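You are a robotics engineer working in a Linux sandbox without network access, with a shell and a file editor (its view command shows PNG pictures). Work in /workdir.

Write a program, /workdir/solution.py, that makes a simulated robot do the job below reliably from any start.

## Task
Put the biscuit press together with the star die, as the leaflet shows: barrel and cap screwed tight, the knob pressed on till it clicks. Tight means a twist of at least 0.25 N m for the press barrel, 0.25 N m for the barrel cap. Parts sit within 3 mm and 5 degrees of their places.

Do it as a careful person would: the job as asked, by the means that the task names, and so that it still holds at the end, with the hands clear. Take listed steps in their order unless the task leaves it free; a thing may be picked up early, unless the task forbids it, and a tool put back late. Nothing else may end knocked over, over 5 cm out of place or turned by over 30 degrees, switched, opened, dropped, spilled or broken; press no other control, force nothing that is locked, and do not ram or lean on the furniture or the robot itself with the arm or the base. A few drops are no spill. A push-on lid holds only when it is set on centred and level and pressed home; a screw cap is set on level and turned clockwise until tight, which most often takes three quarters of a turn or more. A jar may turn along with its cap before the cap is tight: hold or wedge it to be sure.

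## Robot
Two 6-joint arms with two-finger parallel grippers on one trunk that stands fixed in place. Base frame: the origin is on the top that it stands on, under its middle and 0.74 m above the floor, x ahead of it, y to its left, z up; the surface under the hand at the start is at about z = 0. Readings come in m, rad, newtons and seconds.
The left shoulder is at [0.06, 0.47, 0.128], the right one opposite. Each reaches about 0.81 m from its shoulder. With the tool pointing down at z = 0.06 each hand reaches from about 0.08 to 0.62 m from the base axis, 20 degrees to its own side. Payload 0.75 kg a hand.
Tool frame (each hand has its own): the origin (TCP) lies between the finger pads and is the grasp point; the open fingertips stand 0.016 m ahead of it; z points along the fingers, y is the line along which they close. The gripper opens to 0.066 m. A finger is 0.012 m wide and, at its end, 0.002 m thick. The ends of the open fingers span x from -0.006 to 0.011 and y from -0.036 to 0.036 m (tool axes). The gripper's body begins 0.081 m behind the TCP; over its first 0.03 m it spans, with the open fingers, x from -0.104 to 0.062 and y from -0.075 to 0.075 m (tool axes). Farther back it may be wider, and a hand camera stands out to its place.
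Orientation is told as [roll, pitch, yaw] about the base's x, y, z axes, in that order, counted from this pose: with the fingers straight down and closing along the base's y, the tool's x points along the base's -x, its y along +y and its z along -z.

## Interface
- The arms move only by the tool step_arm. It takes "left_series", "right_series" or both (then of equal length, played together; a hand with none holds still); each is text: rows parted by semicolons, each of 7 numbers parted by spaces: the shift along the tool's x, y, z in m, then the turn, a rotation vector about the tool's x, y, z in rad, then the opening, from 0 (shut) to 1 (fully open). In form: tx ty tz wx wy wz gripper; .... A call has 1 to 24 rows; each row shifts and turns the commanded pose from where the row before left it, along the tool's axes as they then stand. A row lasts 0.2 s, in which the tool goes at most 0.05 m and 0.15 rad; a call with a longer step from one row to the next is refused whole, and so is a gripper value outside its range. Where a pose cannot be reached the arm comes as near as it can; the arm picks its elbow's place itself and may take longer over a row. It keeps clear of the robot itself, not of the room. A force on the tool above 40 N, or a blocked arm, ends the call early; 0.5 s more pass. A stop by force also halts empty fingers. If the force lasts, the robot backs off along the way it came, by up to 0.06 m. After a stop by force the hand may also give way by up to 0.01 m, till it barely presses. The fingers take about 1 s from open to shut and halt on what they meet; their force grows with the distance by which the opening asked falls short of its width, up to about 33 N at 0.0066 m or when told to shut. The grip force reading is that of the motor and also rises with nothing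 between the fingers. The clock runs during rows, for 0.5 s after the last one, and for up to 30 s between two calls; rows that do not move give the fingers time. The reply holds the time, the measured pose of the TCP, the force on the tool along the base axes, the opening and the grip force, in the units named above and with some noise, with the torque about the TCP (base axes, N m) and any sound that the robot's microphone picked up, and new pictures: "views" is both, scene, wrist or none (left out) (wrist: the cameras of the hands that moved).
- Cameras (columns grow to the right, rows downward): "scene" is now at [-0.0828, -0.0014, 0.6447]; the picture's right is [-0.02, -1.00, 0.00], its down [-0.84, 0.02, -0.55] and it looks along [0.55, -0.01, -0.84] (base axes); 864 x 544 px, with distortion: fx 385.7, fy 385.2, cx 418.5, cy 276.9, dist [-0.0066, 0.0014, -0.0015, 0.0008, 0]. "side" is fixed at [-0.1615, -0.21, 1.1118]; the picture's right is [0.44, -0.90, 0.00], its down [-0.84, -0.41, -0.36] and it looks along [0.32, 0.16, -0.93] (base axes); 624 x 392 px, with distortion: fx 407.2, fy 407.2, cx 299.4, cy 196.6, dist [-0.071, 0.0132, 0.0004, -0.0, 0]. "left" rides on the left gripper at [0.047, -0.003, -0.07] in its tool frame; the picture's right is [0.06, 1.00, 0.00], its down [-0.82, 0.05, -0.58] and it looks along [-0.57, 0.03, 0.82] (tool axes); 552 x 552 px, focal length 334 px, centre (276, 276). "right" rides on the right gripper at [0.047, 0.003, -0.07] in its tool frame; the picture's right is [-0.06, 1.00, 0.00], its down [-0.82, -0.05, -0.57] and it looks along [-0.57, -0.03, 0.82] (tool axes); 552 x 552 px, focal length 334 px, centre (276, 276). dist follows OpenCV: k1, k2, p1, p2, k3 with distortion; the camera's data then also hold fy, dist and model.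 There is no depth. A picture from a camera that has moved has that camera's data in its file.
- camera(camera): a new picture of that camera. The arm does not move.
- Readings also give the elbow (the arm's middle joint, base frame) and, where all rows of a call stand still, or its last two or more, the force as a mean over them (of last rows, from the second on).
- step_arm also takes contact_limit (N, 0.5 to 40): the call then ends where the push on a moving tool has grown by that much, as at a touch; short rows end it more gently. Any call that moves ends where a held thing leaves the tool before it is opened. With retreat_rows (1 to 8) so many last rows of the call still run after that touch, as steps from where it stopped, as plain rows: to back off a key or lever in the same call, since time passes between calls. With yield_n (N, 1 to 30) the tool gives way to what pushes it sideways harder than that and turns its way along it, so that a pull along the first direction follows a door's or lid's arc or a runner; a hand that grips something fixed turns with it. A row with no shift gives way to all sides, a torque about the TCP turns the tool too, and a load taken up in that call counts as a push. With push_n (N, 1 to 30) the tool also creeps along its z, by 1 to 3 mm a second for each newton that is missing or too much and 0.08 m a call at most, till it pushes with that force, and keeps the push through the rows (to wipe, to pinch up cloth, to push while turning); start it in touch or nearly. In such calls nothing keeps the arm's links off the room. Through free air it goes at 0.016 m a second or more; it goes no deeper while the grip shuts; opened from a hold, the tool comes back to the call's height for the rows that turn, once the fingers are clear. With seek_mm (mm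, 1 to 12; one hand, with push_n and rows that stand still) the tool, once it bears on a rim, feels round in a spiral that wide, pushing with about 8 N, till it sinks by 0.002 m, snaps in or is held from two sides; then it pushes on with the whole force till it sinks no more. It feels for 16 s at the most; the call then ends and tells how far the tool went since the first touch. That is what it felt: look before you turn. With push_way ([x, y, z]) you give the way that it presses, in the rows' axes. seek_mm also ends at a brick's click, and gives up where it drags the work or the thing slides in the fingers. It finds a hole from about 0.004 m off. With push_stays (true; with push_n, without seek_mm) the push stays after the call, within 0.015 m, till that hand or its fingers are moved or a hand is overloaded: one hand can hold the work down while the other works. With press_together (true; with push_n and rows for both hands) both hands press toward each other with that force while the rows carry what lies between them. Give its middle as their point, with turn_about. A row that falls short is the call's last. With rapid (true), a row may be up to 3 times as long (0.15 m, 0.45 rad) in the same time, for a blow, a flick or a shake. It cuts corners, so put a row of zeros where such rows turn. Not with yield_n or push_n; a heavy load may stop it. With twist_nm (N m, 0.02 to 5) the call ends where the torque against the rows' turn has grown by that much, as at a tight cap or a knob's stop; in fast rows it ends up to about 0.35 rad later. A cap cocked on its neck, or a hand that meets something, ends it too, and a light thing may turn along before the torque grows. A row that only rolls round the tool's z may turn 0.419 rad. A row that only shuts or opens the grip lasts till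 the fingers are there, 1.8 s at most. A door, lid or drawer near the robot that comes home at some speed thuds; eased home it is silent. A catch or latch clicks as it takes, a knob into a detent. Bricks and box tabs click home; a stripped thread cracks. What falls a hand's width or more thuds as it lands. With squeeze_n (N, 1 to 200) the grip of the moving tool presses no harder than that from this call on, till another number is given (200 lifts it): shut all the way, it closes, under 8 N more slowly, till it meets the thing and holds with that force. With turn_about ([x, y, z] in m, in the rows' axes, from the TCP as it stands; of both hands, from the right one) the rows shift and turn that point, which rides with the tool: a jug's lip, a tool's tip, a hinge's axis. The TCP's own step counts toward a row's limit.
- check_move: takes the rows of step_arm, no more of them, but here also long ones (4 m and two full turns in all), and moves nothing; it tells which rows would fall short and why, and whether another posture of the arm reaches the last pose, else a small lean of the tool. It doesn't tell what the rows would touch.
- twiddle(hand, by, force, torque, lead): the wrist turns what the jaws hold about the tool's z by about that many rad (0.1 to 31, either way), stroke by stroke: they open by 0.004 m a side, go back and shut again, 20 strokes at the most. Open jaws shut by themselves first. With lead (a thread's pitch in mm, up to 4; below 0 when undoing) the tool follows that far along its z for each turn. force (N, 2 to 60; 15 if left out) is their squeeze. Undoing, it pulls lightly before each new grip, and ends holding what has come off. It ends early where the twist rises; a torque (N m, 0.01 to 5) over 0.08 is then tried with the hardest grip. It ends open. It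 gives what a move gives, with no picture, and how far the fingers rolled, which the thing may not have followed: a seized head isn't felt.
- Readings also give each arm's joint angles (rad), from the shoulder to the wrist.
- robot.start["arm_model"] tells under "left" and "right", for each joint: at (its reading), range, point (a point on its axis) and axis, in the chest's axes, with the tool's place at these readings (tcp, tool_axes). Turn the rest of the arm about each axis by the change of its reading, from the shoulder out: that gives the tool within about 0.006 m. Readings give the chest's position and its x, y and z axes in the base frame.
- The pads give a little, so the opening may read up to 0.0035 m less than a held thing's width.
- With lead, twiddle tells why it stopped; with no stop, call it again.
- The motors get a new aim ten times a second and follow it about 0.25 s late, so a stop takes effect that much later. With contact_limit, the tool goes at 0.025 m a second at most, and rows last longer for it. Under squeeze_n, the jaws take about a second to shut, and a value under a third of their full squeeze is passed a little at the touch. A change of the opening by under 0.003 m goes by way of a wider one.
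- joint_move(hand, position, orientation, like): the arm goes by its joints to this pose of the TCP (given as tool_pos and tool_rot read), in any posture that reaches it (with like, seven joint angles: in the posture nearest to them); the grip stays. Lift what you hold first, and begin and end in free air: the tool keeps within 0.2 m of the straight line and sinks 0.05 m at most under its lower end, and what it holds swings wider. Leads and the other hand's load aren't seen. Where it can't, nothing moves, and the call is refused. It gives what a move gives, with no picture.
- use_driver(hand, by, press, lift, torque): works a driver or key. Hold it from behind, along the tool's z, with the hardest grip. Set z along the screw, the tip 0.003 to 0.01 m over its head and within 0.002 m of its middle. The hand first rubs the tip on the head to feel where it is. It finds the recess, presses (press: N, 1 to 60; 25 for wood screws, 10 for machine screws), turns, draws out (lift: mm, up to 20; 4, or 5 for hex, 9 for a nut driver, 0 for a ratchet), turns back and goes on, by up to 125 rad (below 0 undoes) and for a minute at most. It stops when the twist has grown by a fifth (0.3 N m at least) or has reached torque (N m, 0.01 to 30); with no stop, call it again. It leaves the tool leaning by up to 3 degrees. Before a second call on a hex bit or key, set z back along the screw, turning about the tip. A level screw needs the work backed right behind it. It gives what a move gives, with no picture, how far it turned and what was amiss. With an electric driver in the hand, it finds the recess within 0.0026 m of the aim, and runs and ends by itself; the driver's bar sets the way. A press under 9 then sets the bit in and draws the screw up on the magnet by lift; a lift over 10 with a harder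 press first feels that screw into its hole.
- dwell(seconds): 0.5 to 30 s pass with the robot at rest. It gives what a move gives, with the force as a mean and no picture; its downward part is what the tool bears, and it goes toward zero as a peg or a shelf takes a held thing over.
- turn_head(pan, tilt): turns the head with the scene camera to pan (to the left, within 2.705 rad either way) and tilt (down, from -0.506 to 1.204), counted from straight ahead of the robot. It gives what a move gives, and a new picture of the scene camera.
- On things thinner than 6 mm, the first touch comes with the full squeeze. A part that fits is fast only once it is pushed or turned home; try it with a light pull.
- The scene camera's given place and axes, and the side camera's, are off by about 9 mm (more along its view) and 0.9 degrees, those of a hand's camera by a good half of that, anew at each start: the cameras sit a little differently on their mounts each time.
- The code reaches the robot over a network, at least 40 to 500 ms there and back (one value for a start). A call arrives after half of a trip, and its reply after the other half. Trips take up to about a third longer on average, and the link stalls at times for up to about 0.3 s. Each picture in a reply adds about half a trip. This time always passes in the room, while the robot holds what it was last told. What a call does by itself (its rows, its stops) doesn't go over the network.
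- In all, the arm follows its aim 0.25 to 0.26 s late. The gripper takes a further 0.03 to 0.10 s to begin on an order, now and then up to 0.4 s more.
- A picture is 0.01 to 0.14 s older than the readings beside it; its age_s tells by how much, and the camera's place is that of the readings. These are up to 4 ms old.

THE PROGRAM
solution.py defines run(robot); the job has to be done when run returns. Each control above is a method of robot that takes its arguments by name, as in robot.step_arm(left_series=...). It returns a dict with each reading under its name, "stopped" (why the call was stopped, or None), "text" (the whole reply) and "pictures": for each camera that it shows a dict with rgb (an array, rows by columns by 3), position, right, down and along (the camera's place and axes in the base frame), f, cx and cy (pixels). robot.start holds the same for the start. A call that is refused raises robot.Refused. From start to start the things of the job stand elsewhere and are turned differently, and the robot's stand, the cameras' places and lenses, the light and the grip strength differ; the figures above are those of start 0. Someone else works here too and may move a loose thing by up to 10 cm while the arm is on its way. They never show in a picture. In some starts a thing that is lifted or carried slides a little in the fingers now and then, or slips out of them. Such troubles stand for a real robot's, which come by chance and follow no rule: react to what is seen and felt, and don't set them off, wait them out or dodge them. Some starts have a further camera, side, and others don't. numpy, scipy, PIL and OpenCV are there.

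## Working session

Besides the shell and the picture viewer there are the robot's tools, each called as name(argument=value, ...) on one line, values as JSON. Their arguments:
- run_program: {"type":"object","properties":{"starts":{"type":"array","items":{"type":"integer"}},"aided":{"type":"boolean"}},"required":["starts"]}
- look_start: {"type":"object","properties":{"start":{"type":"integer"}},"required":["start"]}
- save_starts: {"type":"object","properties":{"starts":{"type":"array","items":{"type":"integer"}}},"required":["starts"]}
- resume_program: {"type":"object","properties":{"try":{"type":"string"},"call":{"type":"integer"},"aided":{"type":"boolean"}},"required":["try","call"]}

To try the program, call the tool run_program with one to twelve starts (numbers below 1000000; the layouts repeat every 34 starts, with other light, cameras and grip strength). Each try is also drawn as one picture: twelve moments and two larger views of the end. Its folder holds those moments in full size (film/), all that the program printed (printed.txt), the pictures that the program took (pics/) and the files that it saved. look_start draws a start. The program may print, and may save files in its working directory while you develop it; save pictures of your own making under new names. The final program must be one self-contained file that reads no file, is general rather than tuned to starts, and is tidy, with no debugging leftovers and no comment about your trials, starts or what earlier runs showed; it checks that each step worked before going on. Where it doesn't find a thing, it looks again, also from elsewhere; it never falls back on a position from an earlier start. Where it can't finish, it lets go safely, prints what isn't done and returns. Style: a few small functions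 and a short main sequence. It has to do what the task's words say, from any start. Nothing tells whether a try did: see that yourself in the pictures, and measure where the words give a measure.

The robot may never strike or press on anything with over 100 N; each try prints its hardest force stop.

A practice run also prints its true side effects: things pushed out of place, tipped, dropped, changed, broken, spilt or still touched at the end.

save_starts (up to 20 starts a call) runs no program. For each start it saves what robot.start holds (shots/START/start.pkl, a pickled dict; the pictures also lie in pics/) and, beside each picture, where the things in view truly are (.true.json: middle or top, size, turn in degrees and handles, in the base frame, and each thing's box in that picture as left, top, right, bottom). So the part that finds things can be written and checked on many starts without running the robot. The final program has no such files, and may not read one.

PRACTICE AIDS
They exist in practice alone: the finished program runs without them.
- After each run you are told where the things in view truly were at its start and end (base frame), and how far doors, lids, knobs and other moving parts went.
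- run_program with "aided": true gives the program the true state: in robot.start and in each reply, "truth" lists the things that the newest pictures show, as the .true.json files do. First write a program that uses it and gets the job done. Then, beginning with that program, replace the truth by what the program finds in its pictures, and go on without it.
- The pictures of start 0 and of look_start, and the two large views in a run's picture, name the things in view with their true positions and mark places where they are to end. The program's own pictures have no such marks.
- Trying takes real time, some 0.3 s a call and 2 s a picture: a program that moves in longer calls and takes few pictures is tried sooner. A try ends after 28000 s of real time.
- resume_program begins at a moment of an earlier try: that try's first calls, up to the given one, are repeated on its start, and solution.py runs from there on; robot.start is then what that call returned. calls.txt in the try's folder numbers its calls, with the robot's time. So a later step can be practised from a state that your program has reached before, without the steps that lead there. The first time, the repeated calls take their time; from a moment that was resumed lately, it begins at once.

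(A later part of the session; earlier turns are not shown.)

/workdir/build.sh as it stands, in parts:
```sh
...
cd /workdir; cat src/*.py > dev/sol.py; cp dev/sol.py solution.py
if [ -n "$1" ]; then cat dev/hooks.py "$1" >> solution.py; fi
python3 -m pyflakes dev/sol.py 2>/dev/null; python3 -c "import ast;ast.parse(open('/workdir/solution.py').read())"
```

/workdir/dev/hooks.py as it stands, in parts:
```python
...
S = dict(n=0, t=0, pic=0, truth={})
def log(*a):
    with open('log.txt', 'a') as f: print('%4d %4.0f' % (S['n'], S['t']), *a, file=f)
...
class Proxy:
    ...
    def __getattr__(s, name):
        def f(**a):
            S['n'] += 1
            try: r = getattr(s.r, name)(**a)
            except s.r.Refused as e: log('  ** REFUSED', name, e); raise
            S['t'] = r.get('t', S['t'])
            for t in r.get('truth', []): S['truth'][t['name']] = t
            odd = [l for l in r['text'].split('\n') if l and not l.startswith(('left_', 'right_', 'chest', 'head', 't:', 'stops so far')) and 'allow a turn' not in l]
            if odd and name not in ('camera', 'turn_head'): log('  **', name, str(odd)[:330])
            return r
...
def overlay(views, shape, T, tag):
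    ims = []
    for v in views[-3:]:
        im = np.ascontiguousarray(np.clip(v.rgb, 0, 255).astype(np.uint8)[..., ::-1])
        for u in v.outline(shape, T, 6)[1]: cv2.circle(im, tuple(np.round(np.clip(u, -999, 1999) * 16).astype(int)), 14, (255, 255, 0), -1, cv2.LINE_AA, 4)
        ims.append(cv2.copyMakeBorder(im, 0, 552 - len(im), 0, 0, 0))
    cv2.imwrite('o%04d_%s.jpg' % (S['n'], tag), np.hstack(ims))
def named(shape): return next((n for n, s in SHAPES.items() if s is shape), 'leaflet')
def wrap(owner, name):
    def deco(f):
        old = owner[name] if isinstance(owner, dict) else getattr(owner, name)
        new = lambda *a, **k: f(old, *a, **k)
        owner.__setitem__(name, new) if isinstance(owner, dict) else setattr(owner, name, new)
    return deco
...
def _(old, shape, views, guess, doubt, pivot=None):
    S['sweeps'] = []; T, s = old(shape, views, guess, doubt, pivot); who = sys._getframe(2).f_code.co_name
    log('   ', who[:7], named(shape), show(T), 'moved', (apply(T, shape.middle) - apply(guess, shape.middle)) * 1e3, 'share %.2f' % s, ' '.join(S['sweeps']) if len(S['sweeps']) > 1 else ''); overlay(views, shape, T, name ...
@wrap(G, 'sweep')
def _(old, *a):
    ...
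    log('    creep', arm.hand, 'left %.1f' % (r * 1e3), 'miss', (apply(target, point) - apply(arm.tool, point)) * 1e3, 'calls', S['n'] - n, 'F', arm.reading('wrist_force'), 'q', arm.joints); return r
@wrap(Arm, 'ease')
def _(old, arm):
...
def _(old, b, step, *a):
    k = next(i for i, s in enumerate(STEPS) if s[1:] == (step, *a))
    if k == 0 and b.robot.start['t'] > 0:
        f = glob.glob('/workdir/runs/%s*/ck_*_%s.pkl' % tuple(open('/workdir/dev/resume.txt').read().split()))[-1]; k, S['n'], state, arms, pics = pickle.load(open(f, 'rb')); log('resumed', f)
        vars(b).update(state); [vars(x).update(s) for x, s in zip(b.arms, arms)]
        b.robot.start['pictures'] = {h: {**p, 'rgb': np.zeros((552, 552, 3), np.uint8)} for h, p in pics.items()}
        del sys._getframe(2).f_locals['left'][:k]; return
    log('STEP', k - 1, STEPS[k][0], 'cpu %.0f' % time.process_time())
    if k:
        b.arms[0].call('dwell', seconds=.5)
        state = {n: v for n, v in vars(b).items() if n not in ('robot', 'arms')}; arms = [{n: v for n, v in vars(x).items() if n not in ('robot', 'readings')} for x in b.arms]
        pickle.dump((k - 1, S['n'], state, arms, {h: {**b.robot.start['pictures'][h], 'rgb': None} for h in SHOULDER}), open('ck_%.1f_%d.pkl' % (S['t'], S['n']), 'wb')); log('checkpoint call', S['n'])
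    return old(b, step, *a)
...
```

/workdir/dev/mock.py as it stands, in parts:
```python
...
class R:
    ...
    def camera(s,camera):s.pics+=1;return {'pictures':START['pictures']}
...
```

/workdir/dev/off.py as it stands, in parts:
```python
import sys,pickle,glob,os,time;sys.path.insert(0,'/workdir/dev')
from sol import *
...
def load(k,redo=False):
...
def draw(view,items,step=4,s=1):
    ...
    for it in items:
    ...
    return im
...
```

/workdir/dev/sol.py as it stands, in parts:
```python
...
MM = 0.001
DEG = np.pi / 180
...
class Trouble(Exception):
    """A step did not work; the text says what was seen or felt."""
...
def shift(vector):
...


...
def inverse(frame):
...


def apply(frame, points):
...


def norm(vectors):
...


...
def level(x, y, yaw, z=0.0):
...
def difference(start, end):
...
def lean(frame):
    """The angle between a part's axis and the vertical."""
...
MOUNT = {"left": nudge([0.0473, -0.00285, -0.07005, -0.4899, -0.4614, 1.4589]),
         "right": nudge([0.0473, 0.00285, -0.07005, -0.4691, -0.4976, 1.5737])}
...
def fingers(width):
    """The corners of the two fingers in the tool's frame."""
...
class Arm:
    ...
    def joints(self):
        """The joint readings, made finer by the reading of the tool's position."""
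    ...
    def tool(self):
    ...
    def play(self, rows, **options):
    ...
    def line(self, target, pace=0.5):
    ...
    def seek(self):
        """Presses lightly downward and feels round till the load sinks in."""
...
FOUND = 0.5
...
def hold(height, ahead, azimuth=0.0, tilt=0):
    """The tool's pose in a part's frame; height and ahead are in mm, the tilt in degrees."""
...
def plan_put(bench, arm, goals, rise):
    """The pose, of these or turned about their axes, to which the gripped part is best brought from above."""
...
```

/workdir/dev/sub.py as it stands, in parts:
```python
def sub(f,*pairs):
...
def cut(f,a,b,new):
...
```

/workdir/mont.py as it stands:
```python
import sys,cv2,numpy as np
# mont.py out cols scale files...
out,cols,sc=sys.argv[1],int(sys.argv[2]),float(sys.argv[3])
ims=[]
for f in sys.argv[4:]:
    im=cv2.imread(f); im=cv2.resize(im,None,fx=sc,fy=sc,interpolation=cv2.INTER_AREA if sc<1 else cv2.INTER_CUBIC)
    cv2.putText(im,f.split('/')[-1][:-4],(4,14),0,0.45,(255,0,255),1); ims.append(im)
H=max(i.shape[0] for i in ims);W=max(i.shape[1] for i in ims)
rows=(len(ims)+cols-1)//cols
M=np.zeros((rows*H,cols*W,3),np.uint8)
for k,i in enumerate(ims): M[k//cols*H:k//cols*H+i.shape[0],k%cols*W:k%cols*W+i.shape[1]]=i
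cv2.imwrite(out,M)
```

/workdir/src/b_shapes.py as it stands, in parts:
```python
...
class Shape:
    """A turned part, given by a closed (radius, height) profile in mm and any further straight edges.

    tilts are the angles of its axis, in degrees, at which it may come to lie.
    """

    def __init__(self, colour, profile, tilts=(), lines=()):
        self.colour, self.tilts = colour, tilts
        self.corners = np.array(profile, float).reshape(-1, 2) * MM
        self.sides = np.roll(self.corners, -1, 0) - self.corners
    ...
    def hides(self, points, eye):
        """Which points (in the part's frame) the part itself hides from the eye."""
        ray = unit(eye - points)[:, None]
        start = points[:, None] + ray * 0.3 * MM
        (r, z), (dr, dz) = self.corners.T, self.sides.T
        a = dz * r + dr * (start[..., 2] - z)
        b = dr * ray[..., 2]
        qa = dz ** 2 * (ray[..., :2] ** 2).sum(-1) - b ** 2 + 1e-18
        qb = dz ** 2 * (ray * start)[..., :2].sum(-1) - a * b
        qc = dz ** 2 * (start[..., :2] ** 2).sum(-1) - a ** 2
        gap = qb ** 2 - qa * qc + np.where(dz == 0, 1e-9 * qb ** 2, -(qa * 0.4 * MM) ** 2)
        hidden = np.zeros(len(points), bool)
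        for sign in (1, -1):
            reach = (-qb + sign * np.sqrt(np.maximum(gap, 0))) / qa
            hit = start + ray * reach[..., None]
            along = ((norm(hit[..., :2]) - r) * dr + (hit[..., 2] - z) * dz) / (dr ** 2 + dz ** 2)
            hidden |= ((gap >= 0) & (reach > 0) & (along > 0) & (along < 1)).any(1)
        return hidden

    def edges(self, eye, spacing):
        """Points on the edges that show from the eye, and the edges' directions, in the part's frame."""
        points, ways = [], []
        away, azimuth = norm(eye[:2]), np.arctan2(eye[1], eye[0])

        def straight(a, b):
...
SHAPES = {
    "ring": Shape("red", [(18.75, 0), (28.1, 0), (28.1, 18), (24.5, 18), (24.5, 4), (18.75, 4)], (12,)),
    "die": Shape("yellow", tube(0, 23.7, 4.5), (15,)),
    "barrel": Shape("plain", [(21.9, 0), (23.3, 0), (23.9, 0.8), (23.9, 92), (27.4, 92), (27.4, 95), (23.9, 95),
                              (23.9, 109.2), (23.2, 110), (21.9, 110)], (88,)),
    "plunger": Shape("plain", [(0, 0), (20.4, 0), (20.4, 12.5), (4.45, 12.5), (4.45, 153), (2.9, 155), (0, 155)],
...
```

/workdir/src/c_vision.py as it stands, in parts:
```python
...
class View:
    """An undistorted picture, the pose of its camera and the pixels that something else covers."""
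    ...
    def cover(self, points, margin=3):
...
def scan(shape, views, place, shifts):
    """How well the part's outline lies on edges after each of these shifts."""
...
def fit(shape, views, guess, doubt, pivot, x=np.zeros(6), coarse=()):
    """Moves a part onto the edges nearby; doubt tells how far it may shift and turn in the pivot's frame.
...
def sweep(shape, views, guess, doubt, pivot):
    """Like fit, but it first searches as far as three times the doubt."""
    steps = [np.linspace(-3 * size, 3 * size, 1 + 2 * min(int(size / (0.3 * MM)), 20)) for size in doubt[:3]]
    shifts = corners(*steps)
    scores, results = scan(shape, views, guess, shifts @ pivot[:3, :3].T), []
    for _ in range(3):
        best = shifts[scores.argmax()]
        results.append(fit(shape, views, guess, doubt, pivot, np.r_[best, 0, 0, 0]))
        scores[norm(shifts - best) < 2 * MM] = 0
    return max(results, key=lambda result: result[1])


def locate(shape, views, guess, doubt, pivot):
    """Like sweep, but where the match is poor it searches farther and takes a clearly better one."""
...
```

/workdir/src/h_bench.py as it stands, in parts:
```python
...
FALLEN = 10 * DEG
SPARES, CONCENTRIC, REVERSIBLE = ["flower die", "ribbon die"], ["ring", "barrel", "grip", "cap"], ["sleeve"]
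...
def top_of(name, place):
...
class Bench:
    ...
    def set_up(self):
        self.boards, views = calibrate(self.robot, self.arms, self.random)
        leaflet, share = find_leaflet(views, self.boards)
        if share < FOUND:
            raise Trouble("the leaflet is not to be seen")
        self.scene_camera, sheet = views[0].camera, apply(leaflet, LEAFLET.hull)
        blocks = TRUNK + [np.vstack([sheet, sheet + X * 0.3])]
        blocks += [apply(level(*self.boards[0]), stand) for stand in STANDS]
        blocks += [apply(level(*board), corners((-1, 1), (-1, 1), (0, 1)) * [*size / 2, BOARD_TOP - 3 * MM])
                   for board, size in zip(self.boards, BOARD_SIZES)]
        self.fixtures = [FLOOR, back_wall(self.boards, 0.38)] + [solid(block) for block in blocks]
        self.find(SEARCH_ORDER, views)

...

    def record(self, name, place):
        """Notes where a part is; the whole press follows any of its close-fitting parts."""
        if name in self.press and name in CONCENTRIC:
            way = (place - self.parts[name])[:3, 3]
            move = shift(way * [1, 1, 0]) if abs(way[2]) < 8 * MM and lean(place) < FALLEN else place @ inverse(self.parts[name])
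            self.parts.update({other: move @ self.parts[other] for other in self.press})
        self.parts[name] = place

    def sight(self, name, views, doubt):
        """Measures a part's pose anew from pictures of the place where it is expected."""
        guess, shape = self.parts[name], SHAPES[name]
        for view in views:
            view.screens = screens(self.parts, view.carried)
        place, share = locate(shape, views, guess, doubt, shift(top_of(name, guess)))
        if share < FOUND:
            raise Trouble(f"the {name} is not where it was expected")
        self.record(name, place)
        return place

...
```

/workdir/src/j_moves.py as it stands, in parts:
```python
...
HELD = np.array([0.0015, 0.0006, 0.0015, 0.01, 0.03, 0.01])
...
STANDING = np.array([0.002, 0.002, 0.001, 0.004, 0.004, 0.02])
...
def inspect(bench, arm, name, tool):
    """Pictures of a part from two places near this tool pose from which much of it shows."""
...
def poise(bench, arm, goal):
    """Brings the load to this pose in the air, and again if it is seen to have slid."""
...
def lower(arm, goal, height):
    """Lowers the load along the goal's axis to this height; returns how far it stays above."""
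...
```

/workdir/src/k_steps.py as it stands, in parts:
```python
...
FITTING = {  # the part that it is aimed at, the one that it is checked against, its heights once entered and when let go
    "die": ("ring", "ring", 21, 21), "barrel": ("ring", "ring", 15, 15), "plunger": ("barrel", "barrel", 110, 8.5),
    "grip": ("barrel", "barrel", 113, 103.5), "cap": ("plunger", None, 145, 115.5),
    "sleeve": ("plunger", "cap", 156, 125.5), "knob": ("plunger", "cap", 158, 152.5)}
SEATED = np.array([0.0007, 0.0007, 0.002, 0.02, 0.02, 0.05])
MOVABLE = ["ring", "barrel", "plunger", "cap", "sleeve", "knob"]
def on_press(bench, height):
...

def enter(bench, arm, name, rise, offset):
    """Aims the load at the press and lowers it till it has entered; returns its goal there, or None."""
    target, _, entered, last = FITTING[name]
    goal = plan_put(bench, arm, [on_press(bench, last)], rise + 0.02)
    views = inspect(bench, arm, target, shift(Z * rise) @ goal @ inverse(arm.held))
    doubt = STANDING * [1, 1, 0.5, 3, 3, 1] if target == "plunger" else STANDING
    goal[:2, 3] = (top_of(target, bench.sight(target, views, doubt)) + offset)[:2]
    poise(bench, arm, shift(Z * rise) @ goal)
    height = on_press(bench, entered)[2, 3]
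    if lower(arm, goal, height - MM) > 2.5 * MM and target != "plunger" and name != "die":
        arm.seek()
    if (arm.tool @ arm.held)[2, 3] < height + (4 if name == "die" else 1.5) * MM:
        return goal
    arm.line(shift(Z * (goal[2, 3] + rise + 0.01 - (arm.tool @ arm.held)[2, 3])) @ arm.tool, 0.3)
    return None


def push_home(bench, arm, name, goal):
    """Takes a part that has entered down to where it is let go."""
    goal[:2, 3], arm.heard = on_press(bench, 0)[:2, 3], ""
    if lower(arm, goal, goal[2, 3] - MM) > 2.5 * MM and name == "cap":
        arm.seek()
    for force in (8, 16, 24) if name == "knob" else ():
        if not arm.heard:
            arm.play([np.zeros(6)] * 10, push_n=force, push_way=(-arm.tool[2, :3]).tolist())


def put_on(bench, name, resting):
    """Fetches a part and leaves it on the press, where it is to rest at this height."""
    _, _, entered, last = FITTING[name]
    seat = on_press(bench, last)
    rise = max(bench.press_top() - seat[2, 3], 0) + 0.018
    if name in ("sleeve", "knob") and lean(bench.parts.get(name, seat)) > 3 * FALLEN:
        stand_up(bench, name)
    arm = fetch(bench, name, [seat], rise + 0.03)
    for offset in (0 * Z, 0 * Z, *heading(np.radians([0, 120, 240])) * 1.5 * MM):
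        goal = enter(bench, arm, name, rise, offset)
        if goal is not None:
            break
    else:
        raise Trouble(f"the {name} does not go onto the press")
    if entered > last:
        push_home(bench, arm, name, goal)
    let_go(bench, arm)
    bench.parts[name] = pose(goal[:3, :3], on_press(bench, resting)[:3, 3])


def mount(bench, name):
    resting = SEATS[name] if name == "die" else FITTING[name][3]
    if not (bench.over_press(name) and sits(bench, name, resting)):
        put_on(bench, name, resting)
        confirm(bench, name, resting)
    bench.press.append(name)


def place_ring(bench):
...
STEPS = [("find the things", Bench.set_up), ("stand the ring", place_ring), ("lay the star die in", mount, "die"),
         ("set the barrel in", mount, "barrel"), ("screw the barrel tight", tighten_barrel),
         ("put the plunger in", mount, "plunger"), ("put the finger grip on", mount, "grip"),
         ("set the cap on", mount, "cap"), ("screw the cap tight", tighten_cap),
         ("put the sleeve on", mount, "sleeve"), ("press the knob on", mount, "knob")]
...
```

View /workdir/v/a.png

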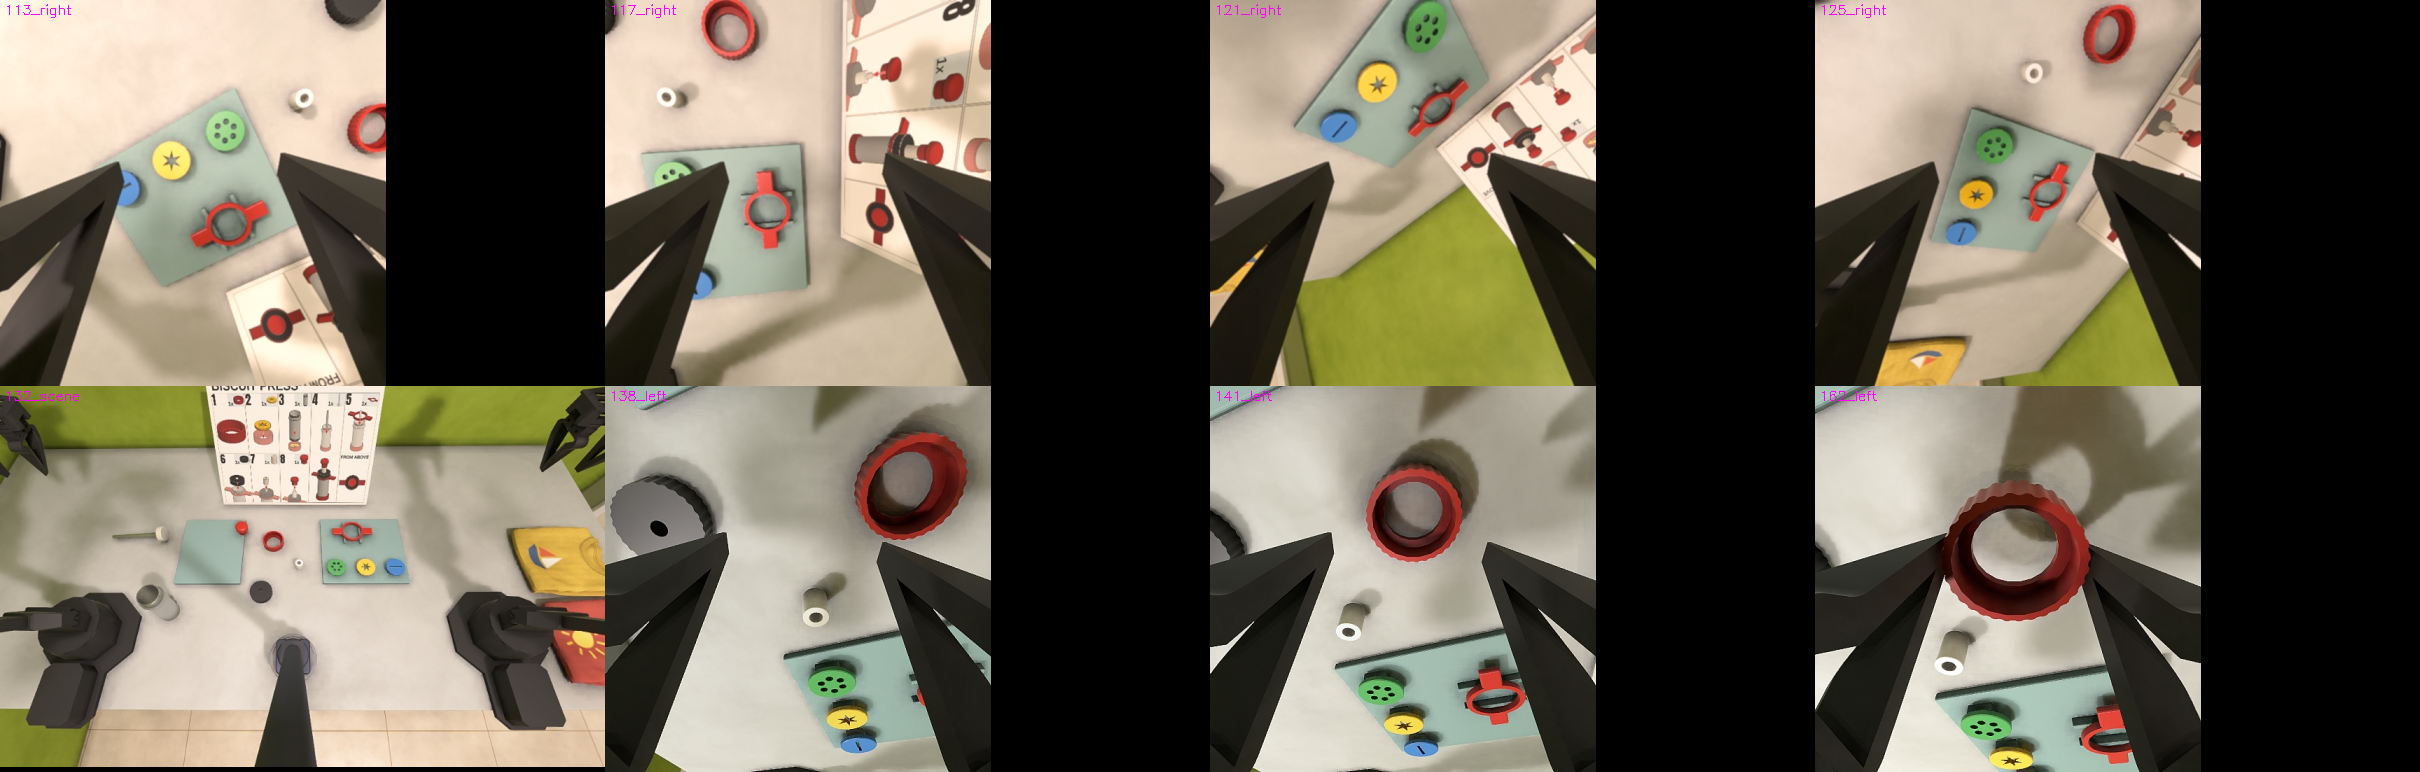

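```bash
cd /workdir && python3 mont.py v/a.png 4 0.6 $(ls runs/040_start57/pics/*.png | sed -n 36,39p); sed -n 135,168p runs/040_start57/calls.txt | tr '\n' ';'
```

```text
135 225.1 s camera;136 227.1 s joint_move;137 229.3 s joint_move;138 231.5 s joint_move;139 232.6 s step_arm;140 234.8 s step_arm;141 236.3 s step_arm;142 237.9 s dwell;143 238.4 s camera;144 240.0 s step_arm;145 241.2 s step_arm;146 242.5 s step_arm;147 243.7 s step_arm;148 244.9 s step_arm;149 246.1 s step_arm;150 247.3 s step_arm;151 248.6 s step_arm;152 249.8 s step_arm;153 250.9 s step_arm;154 252.1 s step_arm;155 253.5 s step_arm;156 255.3 s step_arm;157 257.3 s joint_move;158 258.7 s joint_move;159 260.3 s dwell;160 260.7 s camera;161 262.3 s joint_move;162 263.9 s joint_move;163 265.4 s dwell;164 265.9 s camera;165 268.6 s joint_move;166 270.3 s joint_move;167 272.0 s joint_move;168 273.5 s dwell;
```

View /workdir/v/a.png

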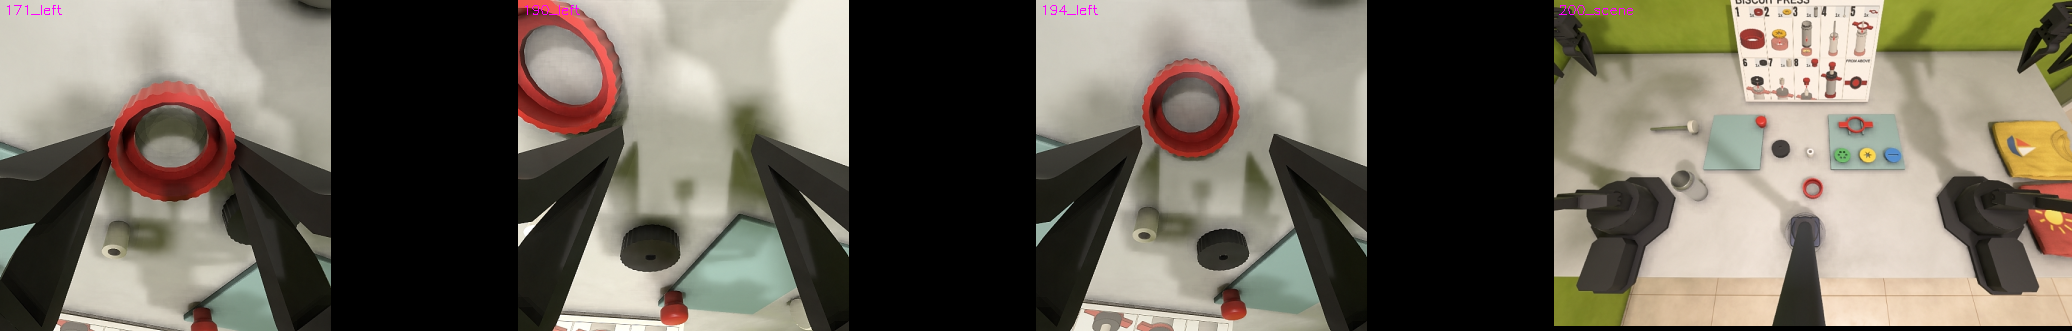

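```bash
cd /workdir && python3 - <<'EOF'
import cv2,numpy as np,glob
a=[cv2.imread(f) for f in ['runs/040_start65/o0558_barrel_sigh.jpg','runs/040_start57/o0605_barrel_sigh.jpg','runs/040_start65/o0564_grip_meas.jpg','runs/040_start57/o0611_grip_meas.jpg']]
cv2.imwrite('v/a.jpg',np.vstack([np.hstack([a[0],a[2]]),np.hstack([a[1],a[3]])]))
EOF
```

```text
(no output)
```

View /workdir/v/a.jpg

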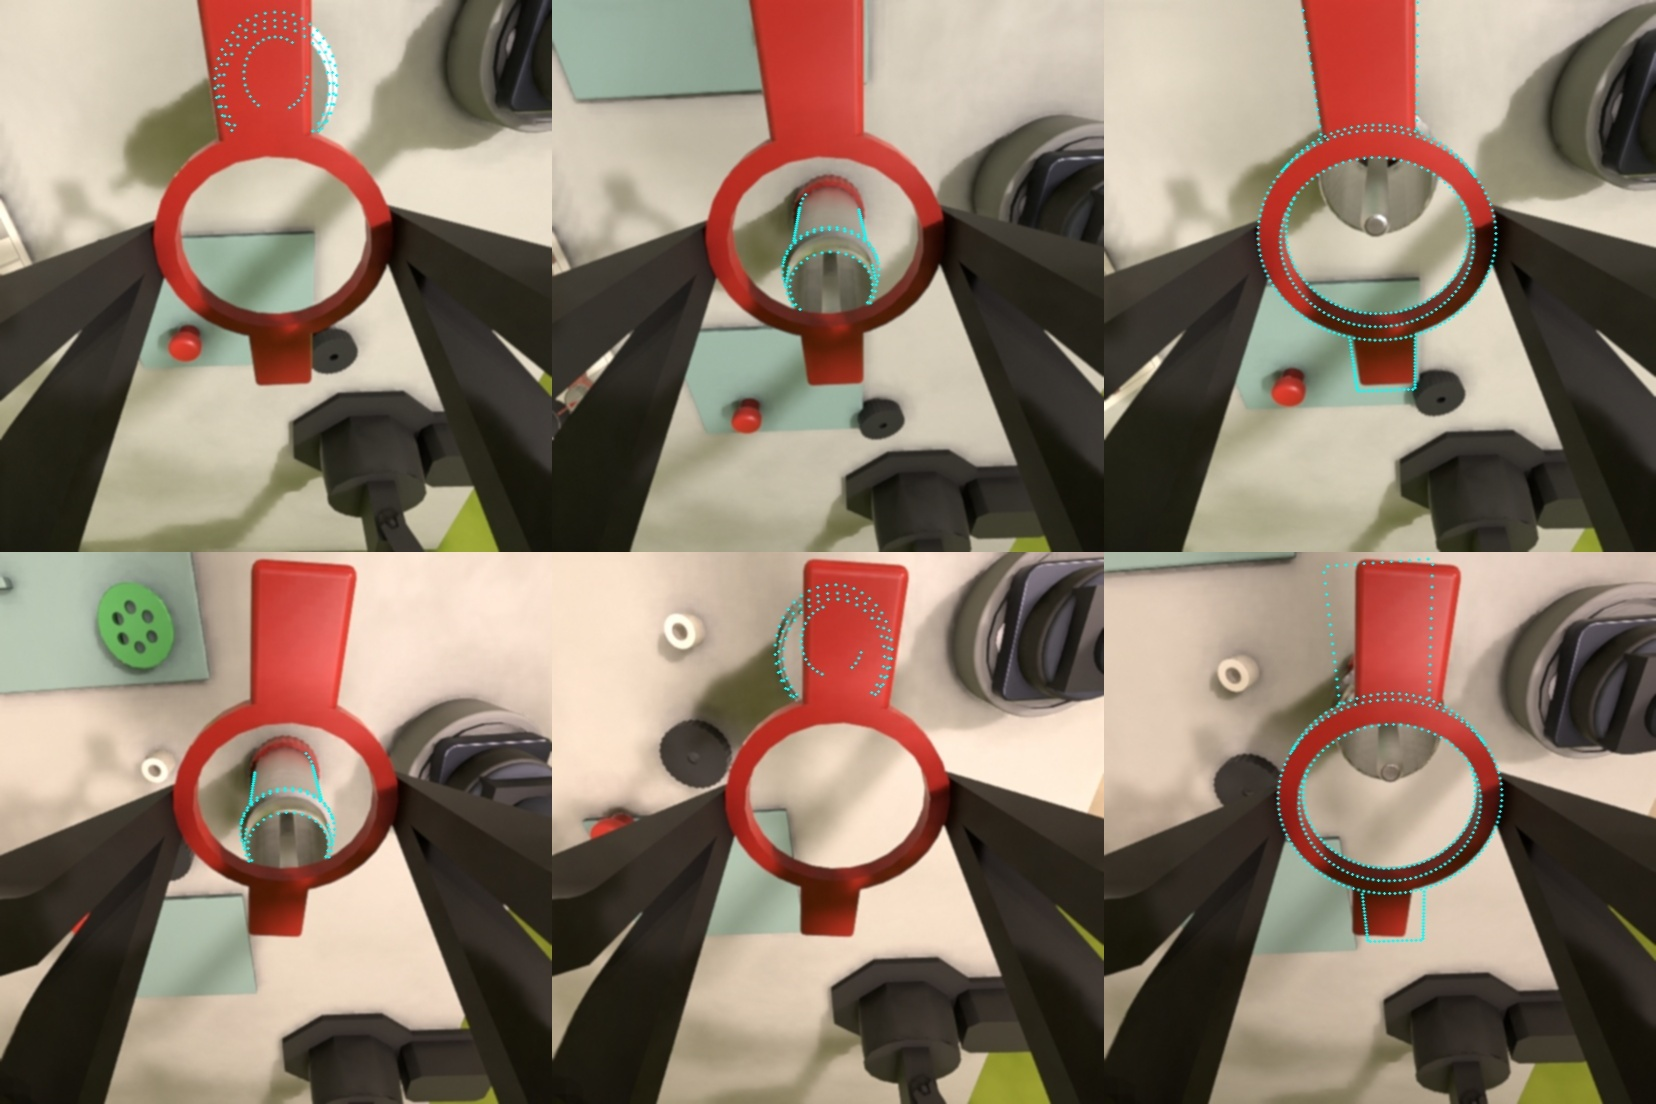

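```bash
cd /workdir && cat > /tmp/p4.py <<'EOF'
import sys;sys.path.insert(0,'/workdir/dev')
from sub import *
sub('src/b_shapes.py','''            hidden |= ((gap >= 0) & (reach > 0) & (along > 0) & (along < 1)).any(1)
        return hidden
''','''            hidden |= ((gap >= 0) & (reach > 0) & (along > 0) & (along < 1)).any(1)
        if len(self.lines) and len(self.corners):
            wing = self.lines.max((0, 1))
            reach = (wing[2] - start[:, 0, 2]) / ray[:, 0, 2]
            hit = abs(start[:, 0] + ray[:, 0] * reach[:, None])[:, :2]
            hidden |= (reach > 0) & (hit < wing[:2] - 0.3 * MM).all(1) & (norm(hit) > r.max())
        return hidden
''',
'given by a closed (radius, height) profile in mm and any further straight edges.','given by a closed (radius, height) profile in mm and the straight edges of any flat wings.')
sub('src/c_vision.py','''    return max(results, key=lambda result: result[1])


def locate''','''    place, share = max(results, key=lambda result: result[1])
    if len(shape.lines):
        turned = [place @ level(0, 0, yaw) for yaw in np.arange(-20, 20.1, 0.5) * DEG]
        place = max(turned, key=lambda place: scan(shape, views, place, np.zeros((1, 3)))[0])
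        return fit(shape, views, place, doubt, pivot)
    return place, share


def locate''','''"""Like fit, but it first searches as far as three times the doubt."""''','''"""Like fit, but it first searches as far as three times the doubt, and round the axis for wings."""''')
sub('src/j_moves.py','''    if share < FOUND:
        raise Trouble(f"the {arm.gripped} is not seen''','''    if share < FOUND - 0.1:
        raise Trouble(f"the {arm.gripped} is not seen''')
cut('src/h_bench.py','    def record(','    def sight(','''    def record(self, name, place):
        """Notes where a part is; the whole press follows any of its close-fitting parts."""
        if name in self.press and name in CONCENTRIC:
            standing = abs((place - self.parts[name])[2, 3]) < 8 * MM and lean(place) < FALLEN
            for other in set(self.press) - {name}:
                move = shift([*(place - self.parts[other])[:2, 3], 0]) if standing else place @ inverse(self.parts[name])
                self.parts[other] = move @ self.parts[other]
        self.parts[name] = place

''')
cut('src/k_steps.py','def enter(','def put_on','''def enter(bench, arm, name, rise, offset):
    """Aims the load at the press and lowers it till it has entered; returns its goal there, or None."""
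    target, _, entered, last = FITTING[name]
    goal = plan_put(bench, arm, [on_press(bench, last)], rise + 0.02)
    views = inspect(bench, arm, target, shift(Z * rise) @ goal @ inverse(arm.held))
    if name == "cap":
        bench.sight("barrel", views, STANDING)
    goal[:2, 3] = (top_of(target, bench.sight(target, views, ROD if target == "plunger" else STANDING)) + offset)[:2]
    poise(bench, arm, shift(Z * rise) @ goal)
    height = on_press(bench, entered)[2, 3]
    if lower(arm, goal, height - MM) > 2.5 * MM and target != "plunger" and name != "die":
        arm.seek()
    if (arm.tool @ arm.held)[2, 3] < height + (4 if name == "die" else 1.5) * MM:
        return goal
    arm.line(shift(Z * (goal[2, 3] + rise + 0.01 - (arm.tool @ arm.held)[2, 3])) @ arm.tool, 0.3)
    return None


def push_home(bench, arm, name, goal):
    """Takes a part that has entered down to where it is let go."""
    goal[:2, 3], arm.heard = (bench.parts["barrel"] if name == "cap" else arm.tool @ arm.held)[:2, 3], ""
    if lower(arm, goal, goal[2, 3] - MM) > 2.5 * MM and name == "cap":
        arm.seek()
    for force in (8, 16, 24) if name == "knob" else ():
        if not arm.heard:
            arm.play([np.zeros(6)] * 10, push_n=force, push_way=(-arm.tool[2, :3]).tolist())


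''')
sub('src/k_steps.py','''    bench.press.append(name)
''','''    bench.press.append(name)
    bench.record(name, bench.parts[name])
''','SEATED = ','ROD = np.array([0.002, 0.002, 0.0005, 0.012, 0.012, 0.02])\nSEATED = ')
sub('dev/hooks.py',"@wrap(G, 'sweep')","""TRUE = {'ring': 'die ring', 'die': 'star die', 'barrel': 'press barrel', 'plunger': 'plunger', 'grip': 'finger grip', 'cap': 'barrel cap', 'sleeve': 'stop sleeve', 'knob': 'plunger knob'}
def rec(**k):
    with open('rec.pkl', 'ab') as f: pickle.dump(dict(n=S['n'], truth=dict(S['truth']), **k), f)
@wrap(G, 'lower')
def _(old, arm, goal, height):
    b = S['bench']; k = dict(kind='lower', name=arm.gripped, hand=arm.hand, tool=arm.tool, held=arm.held, camera=arm.camera(arm.joints), goal=goal.copy(), parts=dict(b.parts), who=sys._getframe(2).f_code.co_name, q=arm.joints)
    t = dict(S['truth']); r = old(arm, goal, height); rec(left=r, before=t, after=arm.tool, **k)
    if k['who'] == 'enter' and TRUE[k['name']] in t:
        n, g = k['name'], FITTING[k['name']][0]
        e = apply(k['tool'] @ k['held'], SHAPES[n].middle) - t[TRUE[n]]['centre'], apply(b.parts[g], SHAPES[g].middle) - t[TRUE[g]]['centre']
        log('    ERR', n, (e[0] - e[1]) * 1e3, 'tool', k['tool'][:3, :3].T @ (e[0] - e[1]) * 1e3, 'abs', e[0] * 1e3, e[1] * 1e3)
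    return r
@wrap(G, 'sweep')""",
"    k = next(i for i, s in enumerate(STEPS)","    S['bench'] = b; k = next(i for i, s in enumerate(STEPS)",
"; overlay(views, shape, T, named(shape)[:6] + '_' + who[:4]); return T, s","; overlay(views, shape, T, named(shape)[:6] + '_' + who[:4])\n    rec(kind='locate', who=who, name=named(shape), place=T, guess=guess, doubt=doubt, pivot=pivot, share=s, cameras=[v.camera for v in views], pics=[getattr(v, 'n', 0) for v in views], screens=[[(named(a), p) for a, p in v.screens] for v in views], covered=[np.packbits(v.covered) for v in views]); return T, s",
"@wrap(Arm, 'ease')","""@wrap(Arm, 'look')
def _(old, arm):
    v = old(arm); v.n = S['pic']; return v
@wrap(Arm, 'ease')""",
"            for t in r.get('truth', [])","            S['pic'] += len(r.get('pictures', {}))\n            for t in r.get('truth', [])",
"            try: r = getattr(s.r, name)(**a)\n            except s.r.Refused as e: log('  ** REFUSED', name, e); raise",
"            try: r = getattr(s.r, name)(**a)\n            except s.r.Refused as e: log('  ** REFUSED', name, e, a, [x.joints.round(2).tolist() for x in S['bench'].arms]); raise\n            if name == 'joint_move' and abs(np.array(r[a['hand'] + '_joint angles']) - a['like']).max() > .15: log('  ** OTHER POSTURE', r[a['hand'] + '_joint angles'], np.round(a['like'], 2).tolist())")
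EOF
python3 /tmp/p4.py && ./build.sh dev/none.py && export OMP_NUM_THREADS=1 OPENBLAS_NUM_THREADS=1 && cat > /tmp/t2.py <<'EOF'
import sys;sys.path.insert(0,'/workdir/dev')
from off import *
import json
# wing search on a saved in-hand picture
d='/workdir/runs/040_start57/pics/'
fs=sorted(glob.glob(d+'*_right.png'),key=lambda f:int(os.path.basename(f).split('_')[0]))
for f in fs[::-1][:8]:
    p=json.load(open(f[:-4]+'.json'));p['rgb']=cv2.imread(f)[...,::-1];v=View(p);v.camera=MOUNT['right']
    for fi in fingers(.059): v.cover(fi,6)
    guess=inverse(hold(3,10,np.pi/2,0));t0=time.time()
    T,s=locate(SHAPES['grip'],[v],guess,HELD,np.eye(4));print(f[-14:],s,difference(guess,T)*[1e3,1e3,1e3,57,57,57],time.time()-t0)
    if s>.6: cv2.imwrite('/workdir/v/a.png',draw(v,[(SHAPES['grip'],T)],6))
EOF
python3 /tmp/t2.py; python3 dev/mock.py 32 | cut -c1-400
```

```text
/698_right.png 0.269398818597561 [  2.59  -1.37   0.96   0.25   0.21 -12.94] 0.8066630363464355
/693_right.png 0.21765502772893303 [ 4.47  1.51  3.13 -0.09  1.28 15.54] 0.7972943782806396
/663_right.png 0.5891794082934898 [-3.56  2.21 -0.42 -0.4  -1.24  7.03] 0.7939043045043945
/657_right.png 0.6041892429079196 [-3.55  2.2  -0.31 -0.3  -1.46  7.01] 0.79315185546875
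/652_right.png 0.6228374864779284 [-3.57  2.19 -0.29 -0.24 -1.32  6.94] 0.7863876819610596
/649_right.png 0.6481355956464361 [-3.62  2.21 -0.88 -0.34 -1.76  0.46] 0.762014627456665
/628_right.png 0.234158280923877 [ 4.51 -0.77  0.47  0.33  0.95  5.96] 0.793647050857544
/625_right.png 0.2590931128019255 [ 2.25  0.03  0.14 -0.08  0.52 -3.48] 0.9341371059417725
32 site [130.  20.   0.] ring:r t0 c18 | die:r t0 c16 | barrel:r t85 c2 | [m15 n3 -0 24 inspect] | TURN l | plunger:l t15 c108 | grip:r t0 c5 | cap:l t0 c45 | TURN l | sleeve:r t-15 c18 | knob:l t0 c21 calls 674 pics 74 cpu 42
```

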